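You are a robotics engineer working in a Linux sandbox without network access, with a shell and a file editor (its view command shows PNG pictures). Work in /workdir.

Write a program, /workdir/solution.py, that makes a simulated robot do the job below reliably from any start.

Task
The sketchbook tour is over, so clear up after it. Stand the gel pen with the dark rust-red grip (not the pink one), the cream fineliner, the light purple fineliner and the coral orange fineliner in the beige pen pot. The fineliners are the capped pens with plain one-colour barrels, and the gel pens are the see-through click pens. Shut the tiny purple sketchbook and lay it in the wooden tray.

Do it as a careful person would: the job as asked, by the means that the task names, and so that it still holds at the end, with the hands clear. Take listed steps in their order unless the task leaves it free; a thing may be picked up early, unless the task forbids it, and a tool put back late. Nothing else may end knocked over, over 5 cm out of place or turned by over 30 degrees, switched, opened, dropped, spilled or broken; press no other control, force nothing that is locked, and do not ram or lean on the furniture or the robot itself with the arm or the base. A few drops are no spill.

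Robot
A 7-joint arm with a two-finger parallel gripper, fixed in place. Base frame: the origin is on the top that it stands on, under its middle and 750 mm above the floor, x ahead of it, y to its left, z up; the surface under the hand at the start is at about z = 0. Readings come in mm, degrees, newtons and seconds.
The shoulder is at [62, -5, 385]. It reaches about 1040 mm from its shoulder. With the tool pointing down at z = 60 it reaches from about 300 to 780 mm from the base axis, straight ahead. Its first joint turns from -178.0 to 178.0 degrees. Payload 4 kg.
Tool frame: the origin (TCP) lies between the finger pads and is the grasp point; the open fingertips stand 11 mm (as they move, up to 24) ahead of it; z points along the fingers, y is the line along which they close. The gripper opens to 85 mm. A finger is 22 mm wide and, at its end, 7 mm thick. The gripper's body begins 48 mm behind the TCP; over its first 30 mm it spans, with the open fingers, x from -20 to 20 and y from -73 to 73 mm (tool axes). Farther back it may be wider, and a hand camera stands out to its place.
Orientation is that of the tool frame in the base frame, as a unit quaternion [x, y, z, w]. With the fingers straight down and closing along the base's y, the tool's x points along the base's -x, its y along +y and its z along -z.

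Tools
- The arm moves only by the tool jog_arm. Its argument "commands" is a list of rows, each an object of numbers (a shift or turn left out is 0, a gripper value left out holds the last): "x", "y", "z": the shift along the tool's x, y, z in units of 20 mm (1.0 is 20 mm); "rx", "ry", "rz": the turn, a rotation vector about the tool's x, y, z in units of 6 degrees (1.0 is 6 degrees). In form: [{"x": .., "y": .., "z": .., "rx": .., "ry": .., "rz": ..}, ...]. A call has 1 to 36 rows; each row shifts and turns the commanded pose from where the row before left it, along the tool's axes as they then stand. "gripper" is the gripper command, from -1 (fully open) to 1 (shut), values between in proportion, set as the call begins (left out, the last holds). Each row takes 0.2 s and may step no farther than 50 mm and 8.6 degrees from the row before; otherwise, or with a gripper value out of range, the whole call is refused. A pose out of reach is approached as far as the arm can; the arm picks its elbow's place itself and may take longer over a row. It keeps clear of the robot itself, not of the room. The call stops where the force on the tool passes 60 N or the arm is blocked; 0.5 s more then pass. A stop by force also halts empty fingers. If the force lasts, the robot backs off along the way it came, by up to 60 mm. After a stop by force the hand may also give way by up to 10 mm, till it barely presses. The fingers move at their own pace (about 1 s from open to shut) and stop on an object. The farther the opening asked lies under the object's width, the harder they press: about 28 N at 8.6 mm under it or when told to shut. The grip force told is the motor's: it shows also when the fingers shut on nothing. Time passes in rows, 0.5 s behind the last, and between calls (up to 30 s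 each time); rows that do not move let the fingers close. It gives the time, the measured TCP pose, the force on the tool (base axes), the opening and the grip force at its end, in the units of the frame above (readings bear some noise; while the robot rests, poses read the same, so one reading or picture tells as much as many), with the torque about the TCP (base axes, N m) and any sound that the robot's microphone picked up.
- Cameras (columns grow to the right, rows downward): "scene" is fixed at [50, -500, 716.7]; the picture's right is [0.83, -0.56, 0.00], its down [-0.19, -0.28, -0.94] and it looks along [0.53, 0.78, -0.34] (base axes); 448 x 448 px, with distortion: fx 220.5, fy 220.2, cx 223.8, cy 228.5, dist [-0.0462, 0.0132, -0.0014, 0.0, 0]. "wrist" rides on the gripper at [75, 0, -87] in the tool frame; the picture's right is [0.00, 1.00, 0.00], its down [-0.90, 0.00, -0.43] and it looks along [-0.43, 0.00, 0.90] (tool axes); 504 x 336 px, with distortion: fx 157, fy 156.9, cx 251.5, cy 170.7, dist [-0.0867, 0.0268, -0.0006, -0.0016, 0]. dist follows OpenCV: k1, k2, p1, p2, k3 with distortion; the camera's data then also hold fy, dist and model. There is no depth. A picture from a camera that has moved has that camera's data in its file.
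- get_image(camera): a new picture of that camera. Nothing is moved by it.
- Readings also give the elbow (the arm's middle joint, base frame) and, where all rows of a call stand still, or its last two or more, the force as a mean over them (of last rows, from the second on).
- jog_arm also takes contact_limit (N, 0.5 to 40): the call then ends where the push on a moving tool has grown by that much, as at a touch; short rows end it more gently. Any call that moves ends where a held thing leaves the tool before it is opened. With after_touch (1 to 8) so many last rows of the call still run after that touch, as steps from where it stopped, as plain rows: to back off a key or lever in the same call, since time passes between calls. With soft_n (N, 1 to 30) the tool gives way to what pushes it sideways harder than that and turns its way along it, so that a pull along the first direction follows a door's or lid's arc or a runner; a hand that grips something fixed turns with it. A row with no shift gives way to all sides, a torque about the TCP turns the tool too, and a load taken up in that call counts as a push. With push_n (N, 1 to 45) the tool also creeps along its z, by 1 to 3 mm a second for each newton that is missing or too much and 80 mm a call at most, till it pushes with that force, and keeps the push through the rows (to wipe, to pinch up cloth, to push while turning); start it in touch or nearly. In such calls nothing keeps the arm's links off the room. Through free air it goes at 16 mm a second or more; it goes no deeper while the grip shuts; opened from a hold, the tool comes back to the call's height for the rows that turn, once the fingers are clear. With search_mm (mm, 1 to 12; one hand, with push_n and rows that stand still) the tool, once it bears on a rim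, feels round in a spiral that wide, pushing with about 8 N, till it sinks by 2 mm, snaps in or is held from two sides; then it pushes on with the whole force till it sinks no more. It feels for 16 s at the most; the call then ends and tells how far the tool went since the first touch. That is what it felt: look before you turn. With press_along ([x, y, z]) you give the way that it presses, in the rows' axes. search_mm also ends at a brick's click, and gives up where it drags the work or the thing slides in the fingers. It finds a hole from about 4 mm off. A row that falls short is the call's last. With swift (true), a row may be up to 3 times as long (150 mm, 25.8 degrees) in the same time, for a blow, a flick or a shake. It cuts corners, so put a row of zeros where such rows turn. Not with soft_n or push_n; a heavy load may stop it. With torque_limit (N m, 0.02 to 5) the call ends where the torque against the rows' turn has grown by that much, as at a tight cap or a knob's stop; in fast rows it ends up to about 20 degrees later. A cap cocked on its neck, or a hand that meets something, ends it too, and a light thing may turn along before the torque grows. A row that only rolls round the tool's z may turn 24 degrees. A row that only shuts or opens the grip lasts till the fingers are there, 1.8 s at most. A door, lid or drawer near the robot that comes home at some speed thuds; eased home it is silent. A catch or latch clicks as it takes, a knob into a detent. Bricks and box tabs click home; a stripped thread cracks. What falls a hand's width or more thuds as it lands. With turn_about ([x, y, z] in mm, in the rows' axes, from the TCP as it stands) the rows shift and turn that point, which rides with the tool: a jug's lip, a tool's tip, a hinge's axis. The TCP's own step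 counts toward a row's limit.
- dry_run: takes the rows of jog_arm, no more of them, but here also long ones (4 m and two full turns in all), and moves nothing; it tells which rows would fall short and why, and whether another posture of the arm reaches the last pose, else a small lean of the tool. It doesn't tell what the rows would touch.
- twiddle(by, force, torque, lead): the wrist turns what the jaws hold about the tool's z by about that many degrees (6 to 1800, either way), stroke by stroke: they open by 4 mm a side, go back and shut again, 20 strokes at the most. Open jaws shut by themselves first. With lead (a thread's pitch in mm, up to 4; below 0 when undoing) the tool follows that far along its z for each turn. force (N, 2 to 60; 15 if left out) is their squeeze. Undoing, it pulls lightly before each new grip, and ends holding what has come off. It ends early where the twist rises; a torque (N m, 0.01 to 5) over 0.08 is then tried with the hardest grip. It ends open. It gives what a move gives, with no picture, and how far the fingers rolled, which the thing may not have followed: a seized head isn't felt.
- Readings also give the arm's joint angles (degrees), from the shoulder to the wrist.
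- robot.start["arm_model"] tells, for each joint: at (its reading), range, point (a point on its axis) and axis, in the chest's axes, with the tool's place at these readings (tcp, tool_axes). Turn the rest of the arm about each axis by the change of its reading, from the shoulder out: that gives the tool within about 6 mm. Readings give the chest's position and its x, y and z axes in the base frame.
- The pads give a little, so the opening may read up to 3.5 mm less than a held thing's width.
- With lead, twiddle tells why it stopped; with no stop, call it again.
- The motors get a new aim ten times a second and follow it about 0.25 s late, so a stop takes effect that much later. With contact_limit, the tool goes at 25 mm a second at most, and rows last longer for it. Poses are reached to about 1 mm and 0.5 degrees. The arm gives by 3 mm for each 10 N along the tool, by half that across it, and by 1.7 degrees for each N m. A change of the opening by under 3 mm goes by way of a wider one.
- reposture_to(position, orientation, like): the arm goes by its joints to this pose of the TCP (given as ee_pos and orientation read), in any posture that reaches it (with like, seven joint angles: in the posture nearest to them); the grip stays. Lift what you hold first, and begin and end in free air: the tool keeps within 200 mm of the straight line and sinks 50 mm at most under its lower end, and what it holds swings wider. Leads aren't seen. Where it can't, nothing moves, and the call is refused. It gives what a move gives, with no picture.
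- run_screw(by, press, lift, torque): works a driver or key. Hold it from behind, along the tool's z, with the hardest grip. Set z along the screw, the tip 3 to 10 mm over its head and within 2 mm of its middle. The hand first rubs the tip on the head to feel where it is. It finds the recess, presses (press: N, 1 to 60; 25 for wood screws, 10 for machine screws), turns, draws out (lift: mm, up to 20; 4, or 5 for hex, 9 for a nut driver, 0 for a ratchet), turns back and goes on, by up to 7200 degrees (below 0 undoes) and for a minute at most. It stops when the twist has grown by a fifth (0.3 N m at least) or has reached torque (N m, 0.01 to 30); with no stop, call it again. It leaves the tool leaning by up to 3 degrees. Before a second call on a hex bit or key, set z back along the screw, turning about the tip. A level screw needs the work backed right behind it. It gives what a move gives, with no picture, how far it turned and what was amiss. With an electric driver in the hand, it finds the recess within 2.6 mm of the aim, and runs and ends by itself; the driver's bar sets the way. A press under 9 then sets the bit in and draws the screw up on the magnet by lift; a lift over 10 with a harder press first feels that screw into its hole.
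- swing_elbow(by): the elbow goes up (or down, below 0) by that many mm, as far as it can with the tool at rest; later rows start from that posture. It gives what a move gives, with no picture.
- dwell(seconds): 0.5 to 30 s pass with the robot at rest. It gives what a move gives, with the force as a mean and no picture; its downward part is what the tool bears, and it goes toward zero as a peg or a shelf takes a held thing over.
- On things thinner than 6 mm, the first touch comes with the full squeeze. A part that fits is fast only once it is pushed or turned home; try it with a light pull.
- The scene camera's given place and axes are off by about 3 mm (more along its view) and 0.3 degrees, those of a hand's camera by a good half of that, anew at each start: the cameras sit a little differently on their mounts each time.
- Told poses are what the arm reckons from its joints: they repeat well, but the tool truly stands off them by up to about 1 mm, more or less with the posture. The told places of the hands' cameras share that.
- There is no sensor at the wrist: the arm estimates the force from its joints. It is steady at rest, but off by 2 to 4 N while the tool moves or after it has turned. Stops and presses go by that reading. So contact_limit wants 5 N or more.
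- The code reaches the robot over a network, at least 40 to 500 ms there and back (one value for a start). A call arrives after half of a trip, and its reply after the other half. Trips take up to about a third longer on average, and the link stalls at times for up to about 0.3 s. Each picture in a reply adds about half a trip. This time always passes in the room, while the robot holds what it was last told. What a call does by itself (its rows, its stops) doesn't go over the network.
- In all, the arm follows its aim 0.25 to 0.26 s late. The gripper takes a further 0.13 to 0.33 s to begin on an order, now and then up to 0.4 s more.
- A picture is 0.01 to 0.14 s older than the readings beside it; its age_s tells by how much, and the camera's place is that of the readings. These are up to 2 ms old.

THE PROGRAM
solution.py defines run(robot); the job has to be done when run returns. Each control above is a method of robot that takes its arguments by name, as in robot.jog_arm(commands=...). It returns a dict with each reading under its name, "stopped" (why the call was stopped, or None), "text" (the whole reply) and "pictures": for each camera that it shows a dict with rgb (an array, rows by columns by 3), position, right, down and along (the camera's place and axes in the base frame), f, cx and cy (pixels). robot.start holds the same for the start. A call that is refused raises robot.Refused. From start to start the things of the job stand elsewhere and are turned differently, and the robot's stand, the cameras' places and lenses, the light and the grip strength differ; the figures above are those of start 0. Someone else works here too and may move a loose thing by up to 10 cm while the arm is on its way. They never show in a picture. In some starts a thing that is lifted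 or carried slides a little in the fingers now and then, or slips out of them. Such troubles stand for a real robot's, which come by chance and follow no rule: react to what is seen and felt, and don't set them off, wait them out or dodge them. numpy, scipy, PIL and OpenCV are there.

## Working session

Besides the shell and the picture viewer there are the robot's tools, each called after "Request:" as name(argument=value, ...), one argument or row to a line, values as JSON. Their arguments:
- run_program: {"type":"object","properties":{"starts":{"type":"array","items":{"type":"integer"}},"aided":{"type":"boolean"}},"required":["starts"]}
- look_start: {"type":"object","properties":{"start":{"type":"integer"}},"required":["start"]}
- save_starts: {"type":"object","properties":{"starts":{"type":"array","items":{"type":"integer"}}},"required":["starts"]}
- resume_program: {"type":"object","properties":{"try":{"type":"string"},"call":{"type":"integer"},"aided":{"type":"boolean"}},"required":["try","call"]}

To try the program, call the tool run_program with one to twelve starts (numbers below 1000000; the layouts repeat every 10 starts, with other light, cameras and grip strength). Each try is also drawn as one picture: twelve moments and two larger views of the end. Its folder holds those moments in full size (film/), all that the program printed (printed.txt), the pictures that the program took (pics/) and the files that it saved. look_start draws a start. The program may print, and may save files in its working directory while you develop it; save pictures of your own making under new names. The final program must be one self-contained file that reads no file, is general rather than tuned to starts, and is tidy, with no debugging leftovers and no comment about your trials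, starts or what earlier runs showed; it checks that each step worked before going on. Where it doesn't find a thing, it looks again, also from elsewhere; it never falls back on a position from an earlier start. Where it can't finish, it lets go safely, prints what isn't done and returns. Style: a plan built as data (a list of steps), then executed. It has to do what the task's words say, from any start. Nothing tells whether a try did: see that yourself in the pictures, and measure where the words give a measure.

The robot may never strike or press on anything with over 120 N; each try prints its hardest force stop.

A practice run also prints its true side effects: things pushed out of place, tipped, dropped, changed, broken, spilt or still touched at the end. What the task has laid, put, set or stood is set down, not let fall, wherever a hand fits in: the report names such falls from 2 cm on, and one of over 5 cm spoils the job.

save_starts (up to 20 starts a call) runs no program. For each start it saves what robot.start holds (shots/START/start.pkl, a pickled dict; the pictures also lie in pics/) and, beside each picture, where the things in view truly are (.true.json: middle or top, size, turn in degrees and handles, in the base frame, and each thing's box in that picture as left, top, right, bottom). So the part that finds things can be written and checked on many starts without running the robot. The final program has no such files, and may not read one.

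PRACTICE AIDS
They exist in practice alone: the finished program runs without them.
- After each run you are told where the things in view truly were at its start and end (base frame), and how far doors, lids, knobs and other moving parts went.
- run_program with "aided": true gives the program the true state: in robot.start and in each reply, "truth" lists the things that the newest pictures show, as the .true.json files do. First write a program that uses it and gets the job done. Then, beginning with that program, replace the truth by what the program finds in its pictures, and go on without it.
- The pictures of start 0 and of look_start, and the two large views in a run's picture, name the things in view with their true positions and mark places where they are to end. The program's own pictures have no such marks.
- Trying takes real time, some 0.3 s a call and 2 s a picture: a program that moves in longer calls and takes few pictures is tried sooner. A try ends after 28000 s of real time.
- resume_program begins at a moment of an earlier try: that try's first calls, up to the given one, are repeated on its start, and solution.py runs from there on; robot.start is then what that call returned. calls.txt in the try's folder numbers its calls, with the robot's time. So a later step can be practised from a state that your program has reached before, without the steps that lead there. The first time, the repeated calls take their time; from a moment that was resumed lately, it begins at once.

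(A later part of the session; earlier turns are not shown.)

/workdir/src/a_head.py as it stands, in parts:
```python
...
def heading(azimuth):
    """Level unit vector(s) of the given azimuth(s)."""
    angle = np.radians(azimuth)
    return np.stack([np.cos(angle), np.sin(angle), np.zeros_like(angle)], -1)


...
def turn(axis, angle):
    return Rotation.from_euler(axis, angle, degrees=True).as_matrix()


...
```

Request:
run_program(
  starts=[0,1,2,3,4,5,6,7,8,9],
  aided=true,
)

```text
start 0: the program ran to its end; ended at 32 s after 15 calls; force stops 0; side effects: none; picture: runs/004_start0/film.png
truly, at the start (base frame, mm): gel pen middle [730.0, 280.0, 6.0], turned 38.0 degrees; pen pot middle [409.0, 75.0, 44.0], turned 96.0 degrees; fineliner pen middle [487.0, 272.0, 5.0], turned -33.0 degrees; fineliner pen middle [515.0, 268.0, 5.0], turned -44.0 degrees; fineliner pen middle [497.0, 234.0, 5.0], turned 135.0 degrees; tiny sketchbook cover middle [613.0, 205.0, 18.0], turned to 115.0 degrees (shut 0.0, open 180.0); tiny sketchbook middle [586.0, 205.0, 3.0], turned 1.0 degrees; wooden display tray middle [897.0, 31.0, 9.0], turned -15.0 degrees; lamp arm middle [481.0, 518.0, 428.0], turned to -0.0 degrees (shut 0.0, open 50.0); pen cap middle [456.0, 225.0, 6.0], turned -33.0 degrees; pen cap middle [475.0, 228.0, 6.0], turned -44.0 degrees; pen cap middle [516.0, 233.0, 6.0], turned -60.0 degrees; fineliner pen middle [562.0, 259.0, 5.0], turned -60.0 degrees; fourteenth tiny sketchbook leaf middle [586.0, 205.0, 9.0], turned to -0.0 degrees (shut 0.0, open 180.0); watercolour card middle [300.0, 170.0, 0.0], turned -5.0 degrees; lamp cord middle [376.0, 470.0, 11.0]
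truly, at the end (base frame, mm): gel pen middle [730.0, 280.0, 6.0], turned 38.0 degrees; pen pot middle [409.0, 75.0, 44.0], turned 96.0 degrees; fineliner pen middle [487.0, 272.0, 5.0], turned -33.0 degrees; fineliner pen middle [515.0, 268.0, 5.0], turned -44.0 degrees; fineliner pen middle [497.0, 234.0, 5.0], turned 135.0 degrees; tiny sketchbook cover middle [613.0, 205.0, 18.0], turned to 115.0 degrees (shut 0.0, open 180.0); tiny sketchbook middle [586.0, 205.0, 3.0], turned 1.0 degrees; wooden display tray middle [897.0, 31.0, 9.0], turned -15.0 degrees; watercolour card middle [300.0, 170.0, 0.0], turned -5.0 degrees; pen cap middle [456.0, 225.0, 6.0], turned -33.0 degrees; pen cap middle [475.0, 228.0, 6.0], turned -44.0 degrees; pen cap middle [516.0, 233.0, 6.0], turned -60.0 degrees; fourteenth tiny sketchbook leaf middle [586.0, 205.0, 9.0], turned to -0.0 degrees (shut 0.0, open 180.0); fineliner pen middle [562.0, 259.0, 5.0], turned -60.0 degrees; pen cap middle [537.0, 276.0, 6.0], turned 135.0 degrees; cobalt gel pen middle [657.0, 229.0, 7.0], turned -119.0 degrees
truly, parts that move: tiny sketchbook cover turns from 0 (shut) to 180 (open) degrees: 115 at the start, 115 to 115 on the way, 115 at the end; lamp arm turns from 0 (shut) to 50 (open) degrees: -0 at the start, -0 to -0 on the way, -0 at the end; fourteenth tiny sketchbook leaf turns from 0 (shut) to 180 (open) degrees: -0 at the start, -0 to -0 on the way, -0 at the end; tiny sketchbook charm turns from -70 (shut) to 70 (open) degrees: 0 at the start, 0 to 0 on the way, 0 at the end; sky pen button slides from 0 (shut) to 6 (open) mm: -0 at the start, -0 to -0 on the way, -0 at the end; cobalt pen button slides from 0 (shut) to 6 (open) mm: -0 at the start, -0 to -0 on the way, -0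 at the end; tiny notebook cover turns from 0 (shut) to 180 (open) degrees: -0 at the start, -0 to -0 on the way, -0 at the end

start 1: the program ran to its end; ended at 33 s after 17 calls; force stops 0; side effects: none; picture: runs/004_start1/film.png
truly, at the start (base frame, mm): gel pen middle [531.0, 134.0, 6.0], turned -97.0 degrees; pen pot middle [584.0, 598.0, 44.0], turned -86.0 degrees; fineliner pen middle [696.0, 312.0, 5.0], turned -168.0 degrees; fineliner pen middle [674.0, 295.0, 5.0], turned -179.0 degrees; fineliner pen middle [663.0, 332.0, 5.0], turned 0.0 degrees; tiny sketchbook cover middle [560.0, 270.0, 18.0], turned to 115.0 degrees (shut 0.0, open 180.0); wooden display tray middle [295.0, 268.0, 9.0], turned -97.0 degrees; tiny notebook cover middle [438.0, 10.0, 7.0], turned to -0.0 degrees (shut 0.0, open 180.0); light gel pen middle [521.0, 158.0, 6.0], turned -92.0 degrees; fineliner pen middle [669.0, -43.0, 5.0], turned 46.0 degrees; fineliner pen middle [679.0, -22.0, 5.0], turned 44.0 degrees; fineliner pen middle [659.0, -65.0, 5.0], turned 47.0 degrees; navy gel pen middle [543.0, 173.0, 6.0], turned -89.0 degrees; gel pen middle [521.0, 194.0, 7.0], turned 93.0 degrees; lamp arm middle [875.0, 142.0, 428.0], turned to -0.0 degrees (shut 0.0, open 50.0); tin lid middle [354.0, -85.0, 26.0], turned -125.0 degrees
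truly, at the end (base frame, mm): gel pen middle [531.0, 134.0, 6.0], turned -97.0 degrees; pen pot middle [584.0, 598.0, 44.0], turned -86.0 degrees; fineliner pen middle [696.0, 312.0, 5.0], turned -168.0 degrees; fineliner pen middle [674.0, 295.0, 5.0], turned -179.0 degrees; fineliner pen middle [663.0, 332.0, 5.0], turned 0.0 degrees; tiny sketchbook cover middle [560.0, 270.0, 18.0], turned to 115.0 degrees (shut 0.0, open 180.0); wooden display tray middle [295.0, 268.0, 9.0], turned -97.0 degrees; watercolour card middle [757.0, 516.0, 0.0], turned -140.0 degrees; pen cap middle [685.0, 367.0, 6.0], turned -168.0 degrees; pen cap middle [674.0, 352.0, 6.0], turned -179.0 degrees; pen cap middle [649.0, 319.0, 6.0], turned 165.0 degrees; fourteenth tiny sketchbook leaf middle [578.0, 289.0, 9.0], turned to -0.0 degrees (shut 0.0, open 180.0); fineliner pen middle [635.0, 268.0, 5.0], turned 165.0 degrees; pen cap middle [664.0, 274.0, 6.0], turned 0.0 degrees; cobalt gel pen middle [546.0, 222.0, 7.0], turned 106.0 degrees
truly, parts that move: tiny sketchbook cover turns from 0 (shut) to 180 (open) degrees: 115 at the start, 115 to 115 on the way, 115 at the end; tiny notebook cover turns from 0 (shut) to 180 (open) degrees: -0 at the start, -0 to -0 on the way, -0 at the end; lamp arm turns from 0 (shut) to 50 (open) degrees: -0 at the start, -0 to -0 on the way, -0 at the end; fourteenth tiny sketchbook leaf turns from 0 (shut) to 180 (open) degrees: -0 at the start, -0 to -0 on the way, -0 at the end; cobalt pen button slides from 0 (shut) to 6 (open) mm: -0 at the start, -0 to -0 on the way, -0 at the end; sky pen button slides from 0 (shut) to 6 (open) mm: -0 at the start, -0 to -0 on the way, -0 at the end; rust pen button slides from 0 (shut) to 6 (open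) mm: -0 at the start, -0 to -0 on the way, -0 at the end; navy pen button slides from 0 (shut) to 6 (open) mm: -0 at the start, -0 to -0 on the way, -0 at the end

start 2: the program ran to its end; ended at 31 s after 16 calls; force stops 0; side effects: none; picture: runs/004_start2/film.png
truly, at the start (base frame, mm): gel pen middle [531.0, 134.0, 6.0], turned -97.0 degrees; pen pot middle [520.0, 629.0, 44.0], turned 127.0 degrees; fineliner pen middle [696.0, 312.0, 5.0], turned -168.0 degrees; fineliner pen middle [674.0, 295.0, 5.0], turned -179.0 degrees; fineliner pen middle [663.0, 332.0, 5.0], turned 0.0 degrees; tiny sketchbook cover middle [560.0, 270.0, 18.0], turned to 115.0 degrees (shut 0.0, open 180.0); wooden display tray middle [373.0, 355.0, 9.0], turned 66.0 degrees; tiny notebook cover middle [438.0, 10.0, 7.0], turned to -0.0 degrees (shut 0.0, open 180.0); light gel pen middle [521.0, 158.0, 6.0], turned -92.0 degrees; navy gel pen middle [543.0, 173.0, 6.0], turned -89.0 degrees; gel pen middle [521.0, 194.0, 7.0], turned 93.0 degrees; lamp arm middle [875.0, 142.0, 428.0], turned to -0.0 degrees (shut 0.0, open 50.0); tin lid middle [354.0, -85.0, 26.0], turned -125.0 degrees; cobalt gel pen middle [546.0, 222.0, 7.0], turned 106.0 degrees; drawing card middle [329.0, 96.0, 0.0], turned -131.0 degrees; round tin middle [354.0, -85.0, 14.0], turned -125.0 degrees
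truly, at the end (base frame, mm): gel pen middle [531.0, 134.0, 6.0], turned -97.0 degrees; pen pot middle [520.0, 629.0, 44.0], turned 127.0 degrees; fineliner pen middle [696.0, 312.0, 5.0], turned -168.0 degrees; fineliner pen middle [674.0, 295.0, 5.0], turned -179.0 degrees; fineliner pen middle [663.0, 332.0, 5.0], turned 0.0 degrees; tiny sketchbook cover middle [560.0, 270.0, 18.0], turned to 115.0 degrees (shut 0.0, open 180.0); wooden display tray middle [373.0, 355.0, 9.0], turned 66.0 degrees; watercolour card middle [757.0, 516.0, 0.0], turned -140.0 degrees; fourteenth tiny sketchbook leaf middle [578.0, 289.0, 9.0], turned to -0.0 degrees (shut 0.0, open 180.0); fineliner pen middle [635.0, 268.0, 5.0], turned 165.0 degrees; cobalt gel pen middle [546.0, 222.0, 7.0], turned 106.0 degrees
truly, parts that move: tiny sketchbook cover turns from 0 (shut) to 180 (open) degrees: 115 at the start, 115 to 115 on the way, 115 at the end; tiny notebook cover turns from 0 (shut) to 180 (open) degrees: -0 at the start, -0 to -0 on the way, -0 at the end; lamp arm turns from 0 (shut) to 50 (open) degrees: -0 at the start, -0 to -0 on the way, -0 at the end; fourteenth tiny sketchbook leaf turns from 0 (shut) to 180 (open) degrees: -0 at the start, -0 to -0 on the way, -0 at the end; sky pen button slides from 0 (shut) to 6 (open) mm: -0 at the start, -0 to -0 on the way, -0 at the end; rust pen button slides from 0 (shut) to 6 (open) mm: -0 at the start, -0 to -0 on the way, -0 at the end; navy pen button slides from 0 (shut) to 6 (open) mm: -0 at the start, -0 to -0 on the way, -0 at the end; tiny sketchbook charm turns from -70 (shut) to 70 (open) degrees: 0 at the start, 0 to 0 on the way, 0 at the end

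start 3: the program ran to its end; ended at 33 s after 17 calls; force stops 0; side effects: none; picture: runs/004_start3/film.png
truly, at the start (base frame, mm): gel pen middle [531.0, 134.0, 6.0], turned -97.0 degrees; pen pot middle [507.0, 578.0, 44.0], turned -158.0 degrees; fineliner pen middle [696.0, 312.0, 5.0], turned -168.0 degrees; fineliner pen middle [674.0, 295.0, 5.0], turned -179.0 degrees; fineliner pen middle [663.0, 332.0, 5.0], turned 0.0 degrees; tiny sketchbook cover middle [560.0, 270.0, 18.0], turned to 115.0 degrees (shut 0.0, open 180.0); tiny sketchbook middle [579.0, 290.0, 3.0], turned -134.0 degrees; wooden display tray middle [318.0, 349.0, 9.0], turned -53.0 degrees; gel pen middle [521.0, 194.0, 7.0], turned 93.0 degrees; drawing card middle [329.0, 96.0, 0.0], turned -131.0 degrees; cobalt gel pen middle [546.0, 222.0, 7.0], turned 106.0 degrees; fourteenth tiny sketchbook leaf middle [578.0, 289.0, 9.0], turned to -0.0 degrees (shut 0.0, open 180.0); light gel pen middle [521.0, 158.0, 6.0], turned -92.0 degrees; navy gel pen middle [543.0, 173.0, 6.0], turned -89.0 degrees; fineliner pen middle [635.0, 268.0, 5.0], turned 165.0 degrees
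truly, at the end (base frame, mm): gel pen middle [531.0, 134.0, 6.0], turned -97.0 degrees; pen pot middle [507.0, 578.0, 44.0], turned -158.0 degrees; fineliner pen middle [696.0, 312.0, 5.0], turned -168.0 degrees; fineliner pen middle [674.0, 295.0, 5.0], turned -179.0 degrees; fineliner pen middle [663.0, 332.0, 5.0], turned 0.0 degrees; wooden display tray middle [318.0, 349.0, 9.0], turned -53.0 degrees; pen cap middle [685.0, 367.0, 6.0], turned -168.0 degrees; pen cap middle [674.0, 352.0, 6.0], turned -179.0 degrees; pen cap middle [649.0, 319.0, 6.0], turned 165.0 degrees; watercolour card middle [757.0, 516.0, 0.0], turned -140.0 degrees; fineliner pen middle [635.0, 268.0, 5.0], turned 165.0 degrees; pen cap middle [664.0, 274.0, 6.0], turned 0.0 degrees
truly, parts that move: tiny sketchbook cover turns from 0 (shut) to 180 (open) degrees: 115 at the start, 115 to 115 on the way, 115 at the end; fourteenth tiny sketchbook leaf turns from 0 (shut) to 180 (open) degrees: -0 at the start, -0 to -0 on the way, -0 at the end; navy pen button slides from 0 (shut) to 6 (open) mm: -0 at the start, -0 to -0 on the way, -0 at the end; tiny notebook cover turns from 0 (shut) to 180 (open) degrees: -0 at the start, -0 to -0 on the way, -0 at the end; sky pen button slides from 0 (shut) to 6 (open) mm: -0 at the start, -0 to -0 on the way, -0 at the end; rust pen button slides from 0 (shut) to 6 (open) mm: -0 at the start, -0 to -0 on the way, -0 at the end; tiny sketchbook charm turns from -70 (shut) to 70 (open) degrees: 0 at the start, 0 to 0 on the way, 0 at the end; cobalt pen button slides from 0 (shut) to 6 (open) mm: -0 at the start, -0 to -0 on the way, -0 at the end

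start 4: the program ran to its end; ended at 34 s after 16 calls; force stops 0; side effects: none; picture: runs/004_start4/film.png
truly, at the start (base frame, mm): gel pen middle [531.0, 134.0, 6.0], turned -97.0 degrees; pen pot middle [475.0, 511.0, 44.0], turned 99.0 degrees; fineliner pen middle [696.0, 312.0, 5.0], turned -168.0 degrees; fineliner pen middle [674.0, 295.0, 5.0], turned -179.0 degrees; fineliner pen middle [663.0, 332.0, 5.0], turned 0.0 degrees; tiny sketchbook cover middle [560.0, 270.0, 18.0], turned to 115.0 degrees (shut 0.0, open 180.0); tiny sketchbook middle [579.0, 290.0, 3.0], turned -134.0 degrees; wooden display tray middle [251.0, 254.0, 9.0], turned 99.0 degrees; drawing card middle [329.0, 96.0, 0.0], turned -131.0 degrees; tiny notebook cover middle [438.0, 10.0, 7.0], turned to -0.0 degrees (shut 0.0, open 180.0); light gel pen middle [521.0, 158.0, 6.0], turned -92.0 degrees; gel pen middle [521.0, 194.0, 7.0], turned 93.0 degrees; navy gel pen middle [543.0, 173.0, 6.0], turned -89.0 degrees; tin lid middle [354.0, -85.0, 26.0], turned -125.0 degrees; cobalt gel pen middle [546.0, 222.0, 7.0], turned 106.0 degrees; drawing card middle [244.0, 18.0, 0.0], turned -142.0 degrees
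truly, at the end (base frame, mm): gel pen middle [531.0, 134.0, 6.0], turned -97.0 degrees; pen pot middle [475.0, 511.0, 44.0], turned 99.0 degrees; fineliner pen middle [696.0, 312.0, 5.0], turned -168.0 degrees; fineliner pen middle [674.0, 295.0, 5.0], turned -179.0 degrees; fineliner pen middle [663.0, 332.0, 5.0], turned 0.0 degrees; tiny sketchbook cover middle [560.0, 270.0, 18.0], turned to 115.0 degrees (shut 0.0, open 180.0); tiny sketchbook middle [579.0, 290.0, 3.0], turned -134.0 degrees; wooden display tray middle [251.0, 254.0, 9.0], turned 99.0 degrees; fourteenth tiny sketchbook leaf middle [578.0, 289.0, 9.0], turned to -0.0 degrees (shut 0.0, open 180.0); pen cap middle [649.0, 319.0, 6.0], turned 165.0 degrees; pen cap middle [674.0, 352.0, 6.0], turned -179.0 degrees; pen cap middle [685.0, 367.0, 6.0], turned -168.0 degrees; cobalt pen button middle [480.0, 203.0, 5.0], slid to -0.0 (shut 0.0, open 6.0); cobalt gel pen middle [546.0, 222.0, 7.0], turned 106.0 degrees; fineliner pen middle [635.0, 268.0, 5.0], turned 165.0 degrees; gel pen middle [521.0, 194.0, 7.0], turned 93.0 degrees
truly, parts that move: tiny sketchbook cover turns from 0 (shut) to 180 (open) degrees: 115 at the start, 115 to 115 on the way, 115 at the end; tiny notebook cover turns from 0 (shut) to 180 (open) degrees: -0 at the start, -0 to -0 on the way, -0 at the end; fourteenth tiny sketchbook leaf turns from 0 (shut) to 180 (open) degrees: -0 at the start, -0 to -0 on the way, -0 at the end; sky pen button slides from 0 (shut) to 6 (open) mm: -0 at the start, -0 to -0 on the way, -0 at the end; rust pen button slides from 0 (shut) to 6 (open) mm: -0 at the start, -0 to -0 on the way, -0 at the end; navy pen button slides from 0 (shut) to 6 (open) mm: -0 at the start, -0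 to -0 on the way, -0 at the end; tiny sketchbook charm turns from -70 (shut) to 70 (open) degrees: 0 at the start, 0 to 0 on the way, 0 at the end; cobalt pen button slides from 0 (shut) to 6 (open) mm: -0 at the start, -0 to -0 on the way, -0 at the end

start 5: the program ran to its end; ended at 34 s after 17 calls; force stops 0; side effects: none; picture: runs/004_start5/film.png
truly, at the start (base frame, mm): gel pen middle [630.0, 280.0, 6.0], turned 38.0 degrees; pen pot middle [402.0, 5.0, 44.0], turned 176.0 degrees; fineliner pen middle [387.0, 272.0, 5.0], turned -33.0 degrees; fineliner pen middle [415.0, 268.0, 5.0], turned -44.0 degrees; fineliner pen middle [397.0, 234.0, 5.0], turned 135.0 degrees; tiny sketchbook cover middle [513.0, 205.0, 18.0], turned to 115.0 degrees (shut 0.0, open 180.0); tiny sketchbook middle [486.0, 205.0, 3.0], turned 1.0 degrees; wooden display tray middle [823.0, -76.0, 9.0], turned -29.0 degrees; fourteenth tiny sketchbook leaf middle [486.0, 205.0, 9.0], turned to -0.0 degrees (shut 0.0, open 180.0); fineliner pen middle [462.0, 259.0, 5.0], turned -60.0 degrees; cobalt gel pen middle [557.0, 229.0, 7.0], turned -119.0 degrees; pen cap middle [437.0, 276.0, 6.0], turned 135.0 degrees; pen cap middle [416.0, 233.0, 6.0], turned -60.0 degrees; gel pen middle [595.0, 232.0, 7.0], turned -132.0 degrees; navy gel pen middle [594.0, 261.0, 6.0], turned 46.0 degrees; light gel pen middle [619.0, 257.0, 6.0], turned 43.0 degrees
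truly, at the end (base frame, mm): gel pen middle [630.0, 280.0, 6.0], turned 38.0 degrees; pen pot middle [402.0, 5.0, 44.0], turned 176.0 degrees; fineliner pen middle [387.0, 272.0, 5.0], turned -33.0 degrees; fineliner pen middle [415.0, 268.0, 5.0], turned -44.0 degrees; fineliner pen middle [397.0, 234.0, 5.0], turned 135.0 degrees; tiny sketchbook cover middle [513.0, 205.0, 18.0], turned to 115.0 degrees (shut 0.0, open 180.0); tiny sketchbook middle [486.0, 205.0, 3.0], turned 1.0 degrees; wooden display tray middle [823.0, -76.0, 9.0], turned -29.0 degrees; fourteenth tiny sketchbook leaf middle [486.0, 205.0, 9.0], turned to -0.0 degrees (shut 0.0, open 180.0); pen cap middle [356.0, 225.0, 6.0], turned -33.0 degrees; pen cap middle [375.0, 228.0, 6.0], turned -44.0 degrees; pen cap middle [416.0, 233.0, 6.0], turned -60.0 degrees; watercolour card middle [200.0, 170.0, 0.0], turned -5.0 degrees; cobalt gel pen middle [557.0, 229.0, 7.0], turned -119.0 degrees; fineliner pen middle [462.0, 259.0, 5.0], turned -60.0 degrees; pen cap middle [437.0, 276.0, 6.0], turned 135.0 degrees
truly, parts that move: tiny sketchbook cover turns from 0 (shut) to 180 (open) degrees: 115 at the start, 115 to 115 on the way, 115 at the end; fourteenth tiny sketchbook leaf turns from 0 (shut) to 180 (open) degrees: -0 at the start, -0 to -0 on the way, -0 at the end; tiny sketchbook charm turns from -70 (shut) to 70 (open) degrees: 0 at the start, 0 to 0 on the way, 0 at the end; navy pen button slides from 0 (shut) to 6 (open) mm: -0 at the start, -0 to -0 on the way, -0 at the end; cobalt pen button slides from 0 (shut) to 6 (open) mm: -0 at the start, -0 to -0 on the way, -0 at the end; tiny notebook cover turns from 0 (shut) to 180 (open) degrees: -0 at the start, -0 to -0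 on the way, -0 at the end

start 6: the program ran to its end; ended at 29 s after 16 calls; force stops 0; side effects: none; picture: runs/004_start6/film.png
truly, at the start (base frame, mm): gel pen middle [531.0, 134.0, 6.0], turned -97.0 degrees; pen pot middle [530.0, 387.0, 44.0], turned 51.0 degrees; fineliner pen middle [696.0, 312.0, 5.0], turned -168.0 degrees; fineliner pen middle [674.0, 295.0, 5.0], turned -179.0 degrees; fineliner pen middle [663.0, 332.0, 5.0], turned 0.0 degrees; tiny sketchbook cover middle [560.0, 270.0, 18.0], turned to 115.0 degrees (shut 0.0, open 180.0); wooden display tray middle [299.0, 405.0, 9.0], turned -115.0 degrees; gel pen middle [521.0, 193.0, 7.0], turned 93.0 degrees; cobalt gel pen middle [546.0, 222.0, 7.0], turned 106.0 degrees; drawing card middle [329.0, 95.0, 0.0], turned -131.0 degrees; fourteenth tiny sketchbook leaf middle [578.0, 289.0, 9.0], turned to -0.0 degrees (shut 0.0, open 180.0); light gel pen middle [521.0, 158.0, 6.0], turned -92.0 degrees
truly, at the end (base frame, mm): gel pen middle [531.0, 134.0, 6.0], turned -97.0 degrees; pen pot middle [530.0, 387.0, 44.0], turned 51.0 degrees; fineliner pen middle [696.0, 312.0, 5.0], turned -168.0 degrees; fineliner pen middle [674.0, 295.0, 5.0], turned -179.0 degrees; fineliner pen middle [663.0, 332.0, 5.0], turned 0.0 degrees; tiny sketchbook cover middle [560.0, 270.0, 18.0], turned to 115.0 degrees (shut 0.0, open 180.0); tiny sketchbook middle [579.0, 289.0, 3.0], turned -134.0 degrees; wooden display tray middle [299.0, 405.0, 9.0], turned -115.0 degrees; fourteenth tiny sketchbook leaf middle [578.0, 289.0, 9.0], turned to -0.0 degrees (shut 0.0, open 180.0); cobalt gel pen middle [546.0, 222.0, 7.0], turned 106.0 degrees; pen cap middle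 [649.0, 319.0, 6.0], turned 165.0 degrees; gel pen middle [521.0, 193.0, 7.0], turned 93.0 degrees; fineliner pen middle [635.0, 268.0, 5.0], turned 165.0 degrees; navy gel pen middle [543.0, 173.0, 6.0], turned -89.0 degrees; pen cap middle [664.0, 274.0, 6.0], turned 0.0 degrees; light gel pen middle [521.0, 158.0, 6.0], turned -92.0 degrees
truly, parts that move: tiny sketchbook cover turns from 0 (shut) to 180 (open) degrees: 115 at the start, 115 to 115 on the way, 115 at the end; fourteenth tiny sketchbook leaf turns from 0 (shut) to 180 (open) degrees: -0 at the start, -0 to -0 on the way, -0 at the end; tiny notebook cover turns from 0 (shut) to 180 (open) degrees: -0 at the start, -0 to -0 on the way, -0 at the end; navy pen button slides from 0 (shut) to 6 (open) mm: -0 at the start, -0 to -0 on the way, -0 at the end; sky pen button slides from 0 (shut) to 6 (open) mm: -0 at the start, -0 to -0 on the way, -0 at the end; rust pen button slides from 0 (shut) to 6 (open) mm: -0 at the start, -0 to -0 on the way, -0 at the end; tiny sketchbook charm turns from -70 (shut) to 70 (open) degrees: 0 at the start, 0 to 0 on the way, 0 at the end

start 7: the program ran to its end; ended at 41 s after 17 calls; force stops 0; side effects: none; picture: runs/004_start7/film.png
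truly, at the start (base frame, mm): gel pen middle [531.0, 134.0, 6.0], turned -97.0 degrees; pen pot middle [563.0, 550.0, 44.0], turned -150.0 degrees; fineliner pen middle [696.0, 312.0, 5.0], turned -168.0 degrees; fineliner pen middle [674.0, 295.0, 5.0], turned -179.0 degrees; fineliner pen middle [663.0, 332.0, 5.0], turned 0.0 degrees; tiny sketchbook cover middle [560.0, 270.0, 18.0], turned to 115.0 degrees (shut 0.0, open 180.0); wooden display tray middle [216.0, 287.0, 9.0], turned -73.0 degrees; drawing card middle [329.0, 96.0, 0.0], turned -131.0 degrees; gel pen middle [521.0, 194.0, 7.0], turned 93.0 degrees; cobalt gel pen middle [546.0, 222.0, 7.0], turned 106.0 degrees; light gel pen middle [521.0, 158.0, 6.0], turned -92.0 degrees; fourteenth tiny sketchbook leaf middle [578.0, 289.0, 9.0], turned to -0.0 degrees (shut 0.0, open 180.0); navy gel pen middle [543.0, 173.0, 6.0], turned -89.0 degrees; drawing card middle [244.0, 18.0, 0.0], turned -142.0 degrees; tiny notebook cover middle [438.0, 10.0, 7.0], turned to -0.0 degrees (shut 0.0, open 180.0); fineliner pen middle [635.0, 268.0, 5.0], turned 165.0 degrees
truly, at the end (base frame, mm): pen pot middle [563.0, 550.0, 44.0], turned -150.0 degrees; fineliner pen middle [696.0, 312.0, 5.0], turned -168.0 degrees; fineliner pen middle [674.0, 295.0, 5.0], turned -179.0 degrees; fineliner pen middle [663.0, 332.0, 5.0], turned 0.0 degrees; tiny sketchbook cover middle [560.0, 270.0, 18.0], turned to 115.0 degrees (shut 0.0, open 180.0); wooden display tray middle [216.0, 287.0, 9.0], turned -73.0 degrees; pen cap middle [685.0, 367.0, 6.0], turned -168.0 degrees; pen cap middle [674.0, 352.0, 6.0], turned -179.0 degrees; fourteenth tiny sketchbook leaf middle [578.0, 289.0, 9.0], turned to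 -0.0 degrees (shut 0.0, open 180.0); pen cap middle [649.0, 319.0, 6.0], turned 165.0 degrees; watercolour card middle [757.0, 516.0, 0.0], turned -140.0 degrees; fineliner pen middle [635.0, 268.0, 5.0], turned 165.0 degrees; pen cap middle [664.0, 274.0, 6.0], turned 0.0 degrees; cobalt gel pen middle [546.0, 222.0, 7.0], turned 106.0 degrees; gel pen middle [521.0, 194.0, 7.0], turned 93.0 degrees; light gel pen middle [521.0, 158.0, 6.0], turned -92.0 degrees
truly, parts that move: tiny sketchbook cover turns from 0 (shut) to 180 (open) degrees: 115 at the start, 115 to 115 on the way, 115 at the end; fourteenth tiny sketchbook leaf turns from 0 (shut) to 180 (open) degrees: -0 at the start, -0 to -0 on the way, -0 at the end; tiny notebook cover turns from 0 (shut) to 180 (open) degrees: -0 at the start, -0 to -0 on the way, -0 at the end; navy pen button slides from 0 (shut) to 6 (open) mm: -0 at the start, -0 to -0 on the way, -0 at the end; sky pen button slides from 0 (shut) to 6 (open) mm: -0 at the start, -0 to -0 on the way, -0 at the end; rust pen button slides from 0 (shut) to 6 (open) mm: -0 at the start, -0 to -0 on the way, -0 at the end; tiny sketchbook charm turns from -70 (shut) to 70 (open) degrees: 0 at the start, 0 to 0 on the way, 0 at the end

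start 8: the program ran to its end; ended at 34 s after 17 calls; force stops 0; side effects: none; picture: runs/004_start8/film.png
truly, at the start (base frame, mm): gel pen middle [531.0, 134.0, 6.0], turned -97.0 degrees; pen pot middle [679.0, 716.0, 44.0], turned -161.0 degrees; fineliner pen middle [696.0, 312.0, 5.0], turned -168.0 degrees; fineliner pen middle [674.0, 295.0, 5.0], turned -179.0 degrees; fineliner pen middle [663.0, 332.0, 5.0], turned 0.0 degrees; tiny sketchbook cover middle [560.0, 270.0, 18.0], turned to 115.0 degrees (shut 0.0, open 180.0); wooden display tray middle [357.0, 315.0, 9.0], turned -136.0 degrees; tiny notebook cover middle [438.0, 10.0, 7.0], turned to -0.0 degrees (shut 0.0, open 180.0); light gel pen middle [521.0, 158.0, 6.0], turned -92.0 degrees; gel pen middle [521.0, 194.0, 7.0], turned 93.0 degrees; navy gel pen middle [543.0, 173.0, 6.0], turned -89.0 degrees; drawing card middle [329.0, 96.0, 0.0], turned -131.0 degrees; tin lid middle [354.0, -85.0, 26.0], turned -125.0 degrees; cobalt gel pen middle [546.0, 222.0, 7.0], turned 106.0 degrees; round tin middle [354.0, -85.0, 14.0], turned -125.0 degrees; lamp arm middle [875.0, 142.0, 428.0], turned to -0.0 degrees (shut 0.0, open 50.0)
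truly, at the end (base frame, mm): gel pen middle [531.0, 134.0, 6.0], turned -97.0 degrees; pen pot middle [679.0, 716.0, 44.0], turned -161.0 degrees; fineliner pen middle [696.0, 312.0, 5.0], turned -168.0 degrees; fineliner pen middle [674.0, 295.0, 5.0], turned -179.0 degrees; fineliner pen middle [663.0, 332.0, 5.0], turned 0.0 degrees; tiny sketchbook cover middle [560.0, 270.0, 18.0], turned to 115.0 degrees (shut 0.0, open 180.0); wooden display tray middle [357.0, 315.0, 9.0], turned -136.0 degrees; watercolour card middle [757.0, 516.0, 0.0], turned -140.0 degrees; pen cap middle [685.0, 367.0, 6.0], turned -168.0 degrees; pen cap middle [674.0, 352.0, 6.0], turned -179.0 degrees; art brush middle [944.0, 612.0, 5.0], turned 41.0 degrees; pen cap middle [649.0, 319.0, 6.0], turned 165.0 degrees; paint dish middle [930.0, 485.0, 7.0], turned -135.0 degrees; paper sheet middle [986.0, 753.0, 0.0], its own corners [[998.0, 843.0, 0.0], [897.0, 735.0, 0.0], [974.0, 663.0, 0.0], [1075.0, 772.0, 0.0]], 100% lying open
truly, parts that move: tiny sketchbook cover turns from 0 (shut) to 180 (open) degrees: 115 at the start, 115 to 115 on the way, 115 at the end; tiny notebook cover turns from 0 (shut) to 180 (open) degrees: -0 at the start, -0 to -0 on the way, -0 at the end; lamp arm turns from 0 (shut) to 50 (open) degrees: -0 at the start, -0 to -0 on the way, -0 at the end; fourteenth tiny sketchbook leaf turns from 0 (shut) to 180 (open) degrees: -0 at the start, -0 to -0 on the way, -0 at the end; sky pen button slides from 0 (shut) to 6 (open) mm: -0 at the start, -0 to -0 on the way, -0 at the end; rust pen button slides from 0 (shut) to 6 (open) mm: -0 at the start, -0 to -0 on the way, -0 at the end; navy pen button slides from 0 (shut) to 6 (open) mm: -0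 at the start, -0 to -0 on the way, -0 at the end; tiny sketchbook charm turns from -70 (shut) to 70 (open) degrees: 0 at the start, 0 to 0 on the way, 0 at the end

start 9: the program ran to its end; ended at 35 s after 15 calls; force stops 0; side effects: none; picture: runs/004_start9/film.png
truly, at the start (base frame, mm): gel pen middle [531.0, 134.0, 6.0], turned -97.0 degrees; pen pot middle [330.0, 414.0, 44.0], turned -157.0 degrees; fineliner pen middle [696.0, 312.0, 5.0], turned -168.0 degrees; fineliner pen middle [674.0, 295.0, 5.0], turned -179.0 degrees; fineliner pen middle [663.0, 332.0, 5.0], turned 0.0 degrees; tiny sketchbook cover middle [560.0, 270.0, 18.0], turned to 115.0 degrees (shut 0.0, open 180.0); wooden display tray middle [160.0, 288.0, 9.0], turned -165.0 degrees; lamp arm middle [875.0, 142.0, 428.0], turned to -0.0 degrees (shut 0.0, open 50.0); light gel pen middle [521.0, 158.0, 6.0], turned -92.0 degrees; navy gel pen middle [543.0, 173.0, 6.0], turned -89.0 degrees; tiny notebook cover middle [438.0, 10.0, 7.0], turned to -0.0 degrees (shut 0.0, open 180.0); gel pen middle [521.0, 194.0, 7.0], turned 93.0 degrees; cobalt gel pen middle [546.0, 222.0, 7.0], turned 106.0 degrees; fineliner pen middle [679.0, -22.0, 5.0], turned 44.0 degrees; fineliner pen middle [669.0, -43.0, 5.0], turned 46.0 degrees; fineliner pen middle [659.0, -65.0, 5.0], turned 47.0 degrees
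truly, at the end (base frame, mm): gel pen middle [531.0, 134.0, 6.0], turned -97.0 degrees; pen pot middle [330.0, 414.0, 44.0], turned -157.0 degrees; fineliner pen middle [696.0, 312.0, 5.0], turned -168.0 degrees; fineliner pen middle [674.0, 295.0, 5.0], turned -179.0 degrees; fineliner pen middle [663.0, 332.0, 5.0], turned 0.0 degrees; tiny sketchbook cover middle [560.0, 270.0, 18.0], turned to 115.0 degrees (shut 0.0, open 180.0); wooden display tray middle [160.0, 288.0, 9.0], turned -165.0 degrees; drawing card middle [329.0, 96.0, 0.0], turned -131.0 degrees; fourteenth tiny sketchbook leaf middle [578.0, 289.0, 9.0], turned to -0.0 degrees (shut 0.0, open 180.0); gel pen middle [521.0, 194.0, 7.0], turned 93.0 degrees; cobalt gel pen middle [546.0, 222.0, 7.0], turned 106.0 degrees; light gel pen middle [521.0, 158.0, 6.0], turned -92.0 degrees; navy gel pen middle [543.0, 173.0, 6.0], turned -89.0 degrees
truly, parts that move: tiny sketchbook cover turns from 0 (shut) to 180 (open) degrees: 115 at the start, 115 to 115 on the way, 115 at the end; lamp arm turns from 0 (shut) to 50 (open) degrees: -0 at the start, -0 to -0 on the way, -0 at the end; tiny notebook cover turns from 0 (shut) to 180 (open) degrees: -0 at the start, -0 to -0 on the way, -0 at the end; fourteenth tiny sketchbook leaf turns from 0 (shut) to 180 (open) degrees: -0 at the start, -0 to -0 on the way, -0 at the end; sky pen button slides from 0 (shut) to 6 (open) mm: -0 at the start, -0 to -0 on the way, -0 at the end; rust pen button slides from 0 (shut) to 6 (open) mm: -0 at the start, -0 to -0 on the way, -0 at the end; navy pen button slides from 0 (shut) to 6 (open) mm: -0 at the start, -0 to -0 on the way, -0 at the end; tiny sketchbook charm turns from -70 (shut) to 70 (open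) degrees: 0 at the start, 0 to 0 on the way, 0 at the end
```

```bash
cd /workdir; cat > src/c_view.py <<'EOF'
# ---------------------------------------------------------------- pictures

class View:
    """A picture with its camera."""

    def __init__(self, picture, correction=np.zeros(3)):
        self.rgb = picture["rgb"].astype(np.float32)
        self.eye = np.array(picture["position"], float) + correction
        self.axes = np.array([picture["right"], picture["down"], picture["along"]], float)
        self.focal = np.array([picture["f"], picture.get("fy", picture["f"])], float)
        self.middle = np.array([picture["cx"], picture["cy"]], float)
        self.lens = np.array(picture.get("dist", np.zeros(5)), float)

    def project(self, points):
        """Pixels (column, row) of points; those behind the camera fall far outside the picture."""
        local = (np.asarray(points, float) - self.eye) @ self.axes.T
        depth = np.maximum(local[..., 2], 1e-3)
        x, y = np.clip(local[..., 0] / depth, -5, 5), np.clip(local[..., 1] / depth, -5, 5)
        k1, k2, p1, p2, k3 = self.lens
        r2 = x * x + y * y
        gain = 1 + r2 * (k1 + r2 * (k2 + r2 * k3))
        bent = np.stack([x * gain + 2 * p1 * x * y + p2 * (r2 + 2 * x * x),
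                         y * gain + p1 * (r2 + 2 * y * y) + 2 * p2 * x * y], -1)
        return bent * self.focal + self.middle

    def sample(self, image, points):
        pixels = self.project(points).astype(np.float32)
        return cv2.remap(image, pixels[..., 0], pixels[..., 1], cv2.INTER_LINEAR)
EOF
cat > dev/data.py <<'EOF'
import pickle,glob,json,sys,time
for _f in sorted(glob.glob('/workdir/src/*.py')): exec(compile(open(_f).read(),_f,'exec'))
np.set_printoptions(precision=2,suppress=True,linewidth=200)
def W(s):
    if s%10==0: return (lambda x,y,z=0:np.array([x,y,z],float)),0
    if s%10==5: return (lambda x,y,z=0:np.array([x-100,y,z],float)),0
    return (lambda x,y,z=0:turn('z',-135)@np.array([x-1200.5,y-.3,z])),-135
POT={0:(409,75),1:(584,598),2:(520,629),3:(507,578),4:(475,511),5:(402,5),6:(530,387),7:(563,550),8:(679,716),9:(330,414)}
TRAYS={0:(897,31,-15),1:(295,268,-97),2:(373,355,66),3:(318,349,-53),4:(251,254,99),5:(823,-76,-29),6:(299,405,-115),7:(216,287,-73),8:(357,315,-136),9:(160,288,-165)}
TP={'rust':((730,280),308,132),'cream':((487,272),237,142),'purple':((515,268),226,142),'coral':((497,234),45,145)}
def shots(run): return pickle.load(open(f'/workdir/runs/{run}/shots.pkl','rb'))
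def ortho(v,s,c,size,res=1,z=5,img=None):
    f,a=W(s); X,Y=np.meshgrid(np.arange(-size[0]/2,size[0]/2,res),np.arange(size[1]/2,-size[1]/2,-res))
    P=f(*c,z)+X[...,None]*heading(a)+Y[...,None]*heading(a+90)
    return v.sample(v.rgb if img is None else img,P)
def sheet(ims,cols,name='/workdir/v/a.png'):
    ims=[np.clip(i,0,255).astype(np.uint8) for i in ims]
    ims=[np.dstack([i]*3) if i.ndim==2 else i for i in ims]
    while len(ims)%cols: ims.append(ims[0]*0)
    cv2.imwrite(name,np.vstack([np.hstack(ims[i:i+cols]) for i in range(0,len(ims),cols)])[...,::-1])
EOF
cat > /tmp/t.py <<'EOF'
exec(open('/workdir/dev/data.py').read())
ims=[];raw=[]
for s in range(10):
    S=shots(f'004_start{s}')
    ims+= [ortho(View(S[3]['pic']),s,(540,255),(220,180),.55),ortho(View(S[4]['pic']),s,(680,255),(220,180),.55)]
    raw+=[S[6]['pic']['rgb'][:220,100:400],S[7]['pic']['rgb'][:220,100:400],S[8]['pic']['rgb'][:220,100:400]]
sheet(ims,4); sheet(raw,6,'/workdir/v/b.png')
EOF
python3 /tmp/t.py
```

```text
(no output)
```

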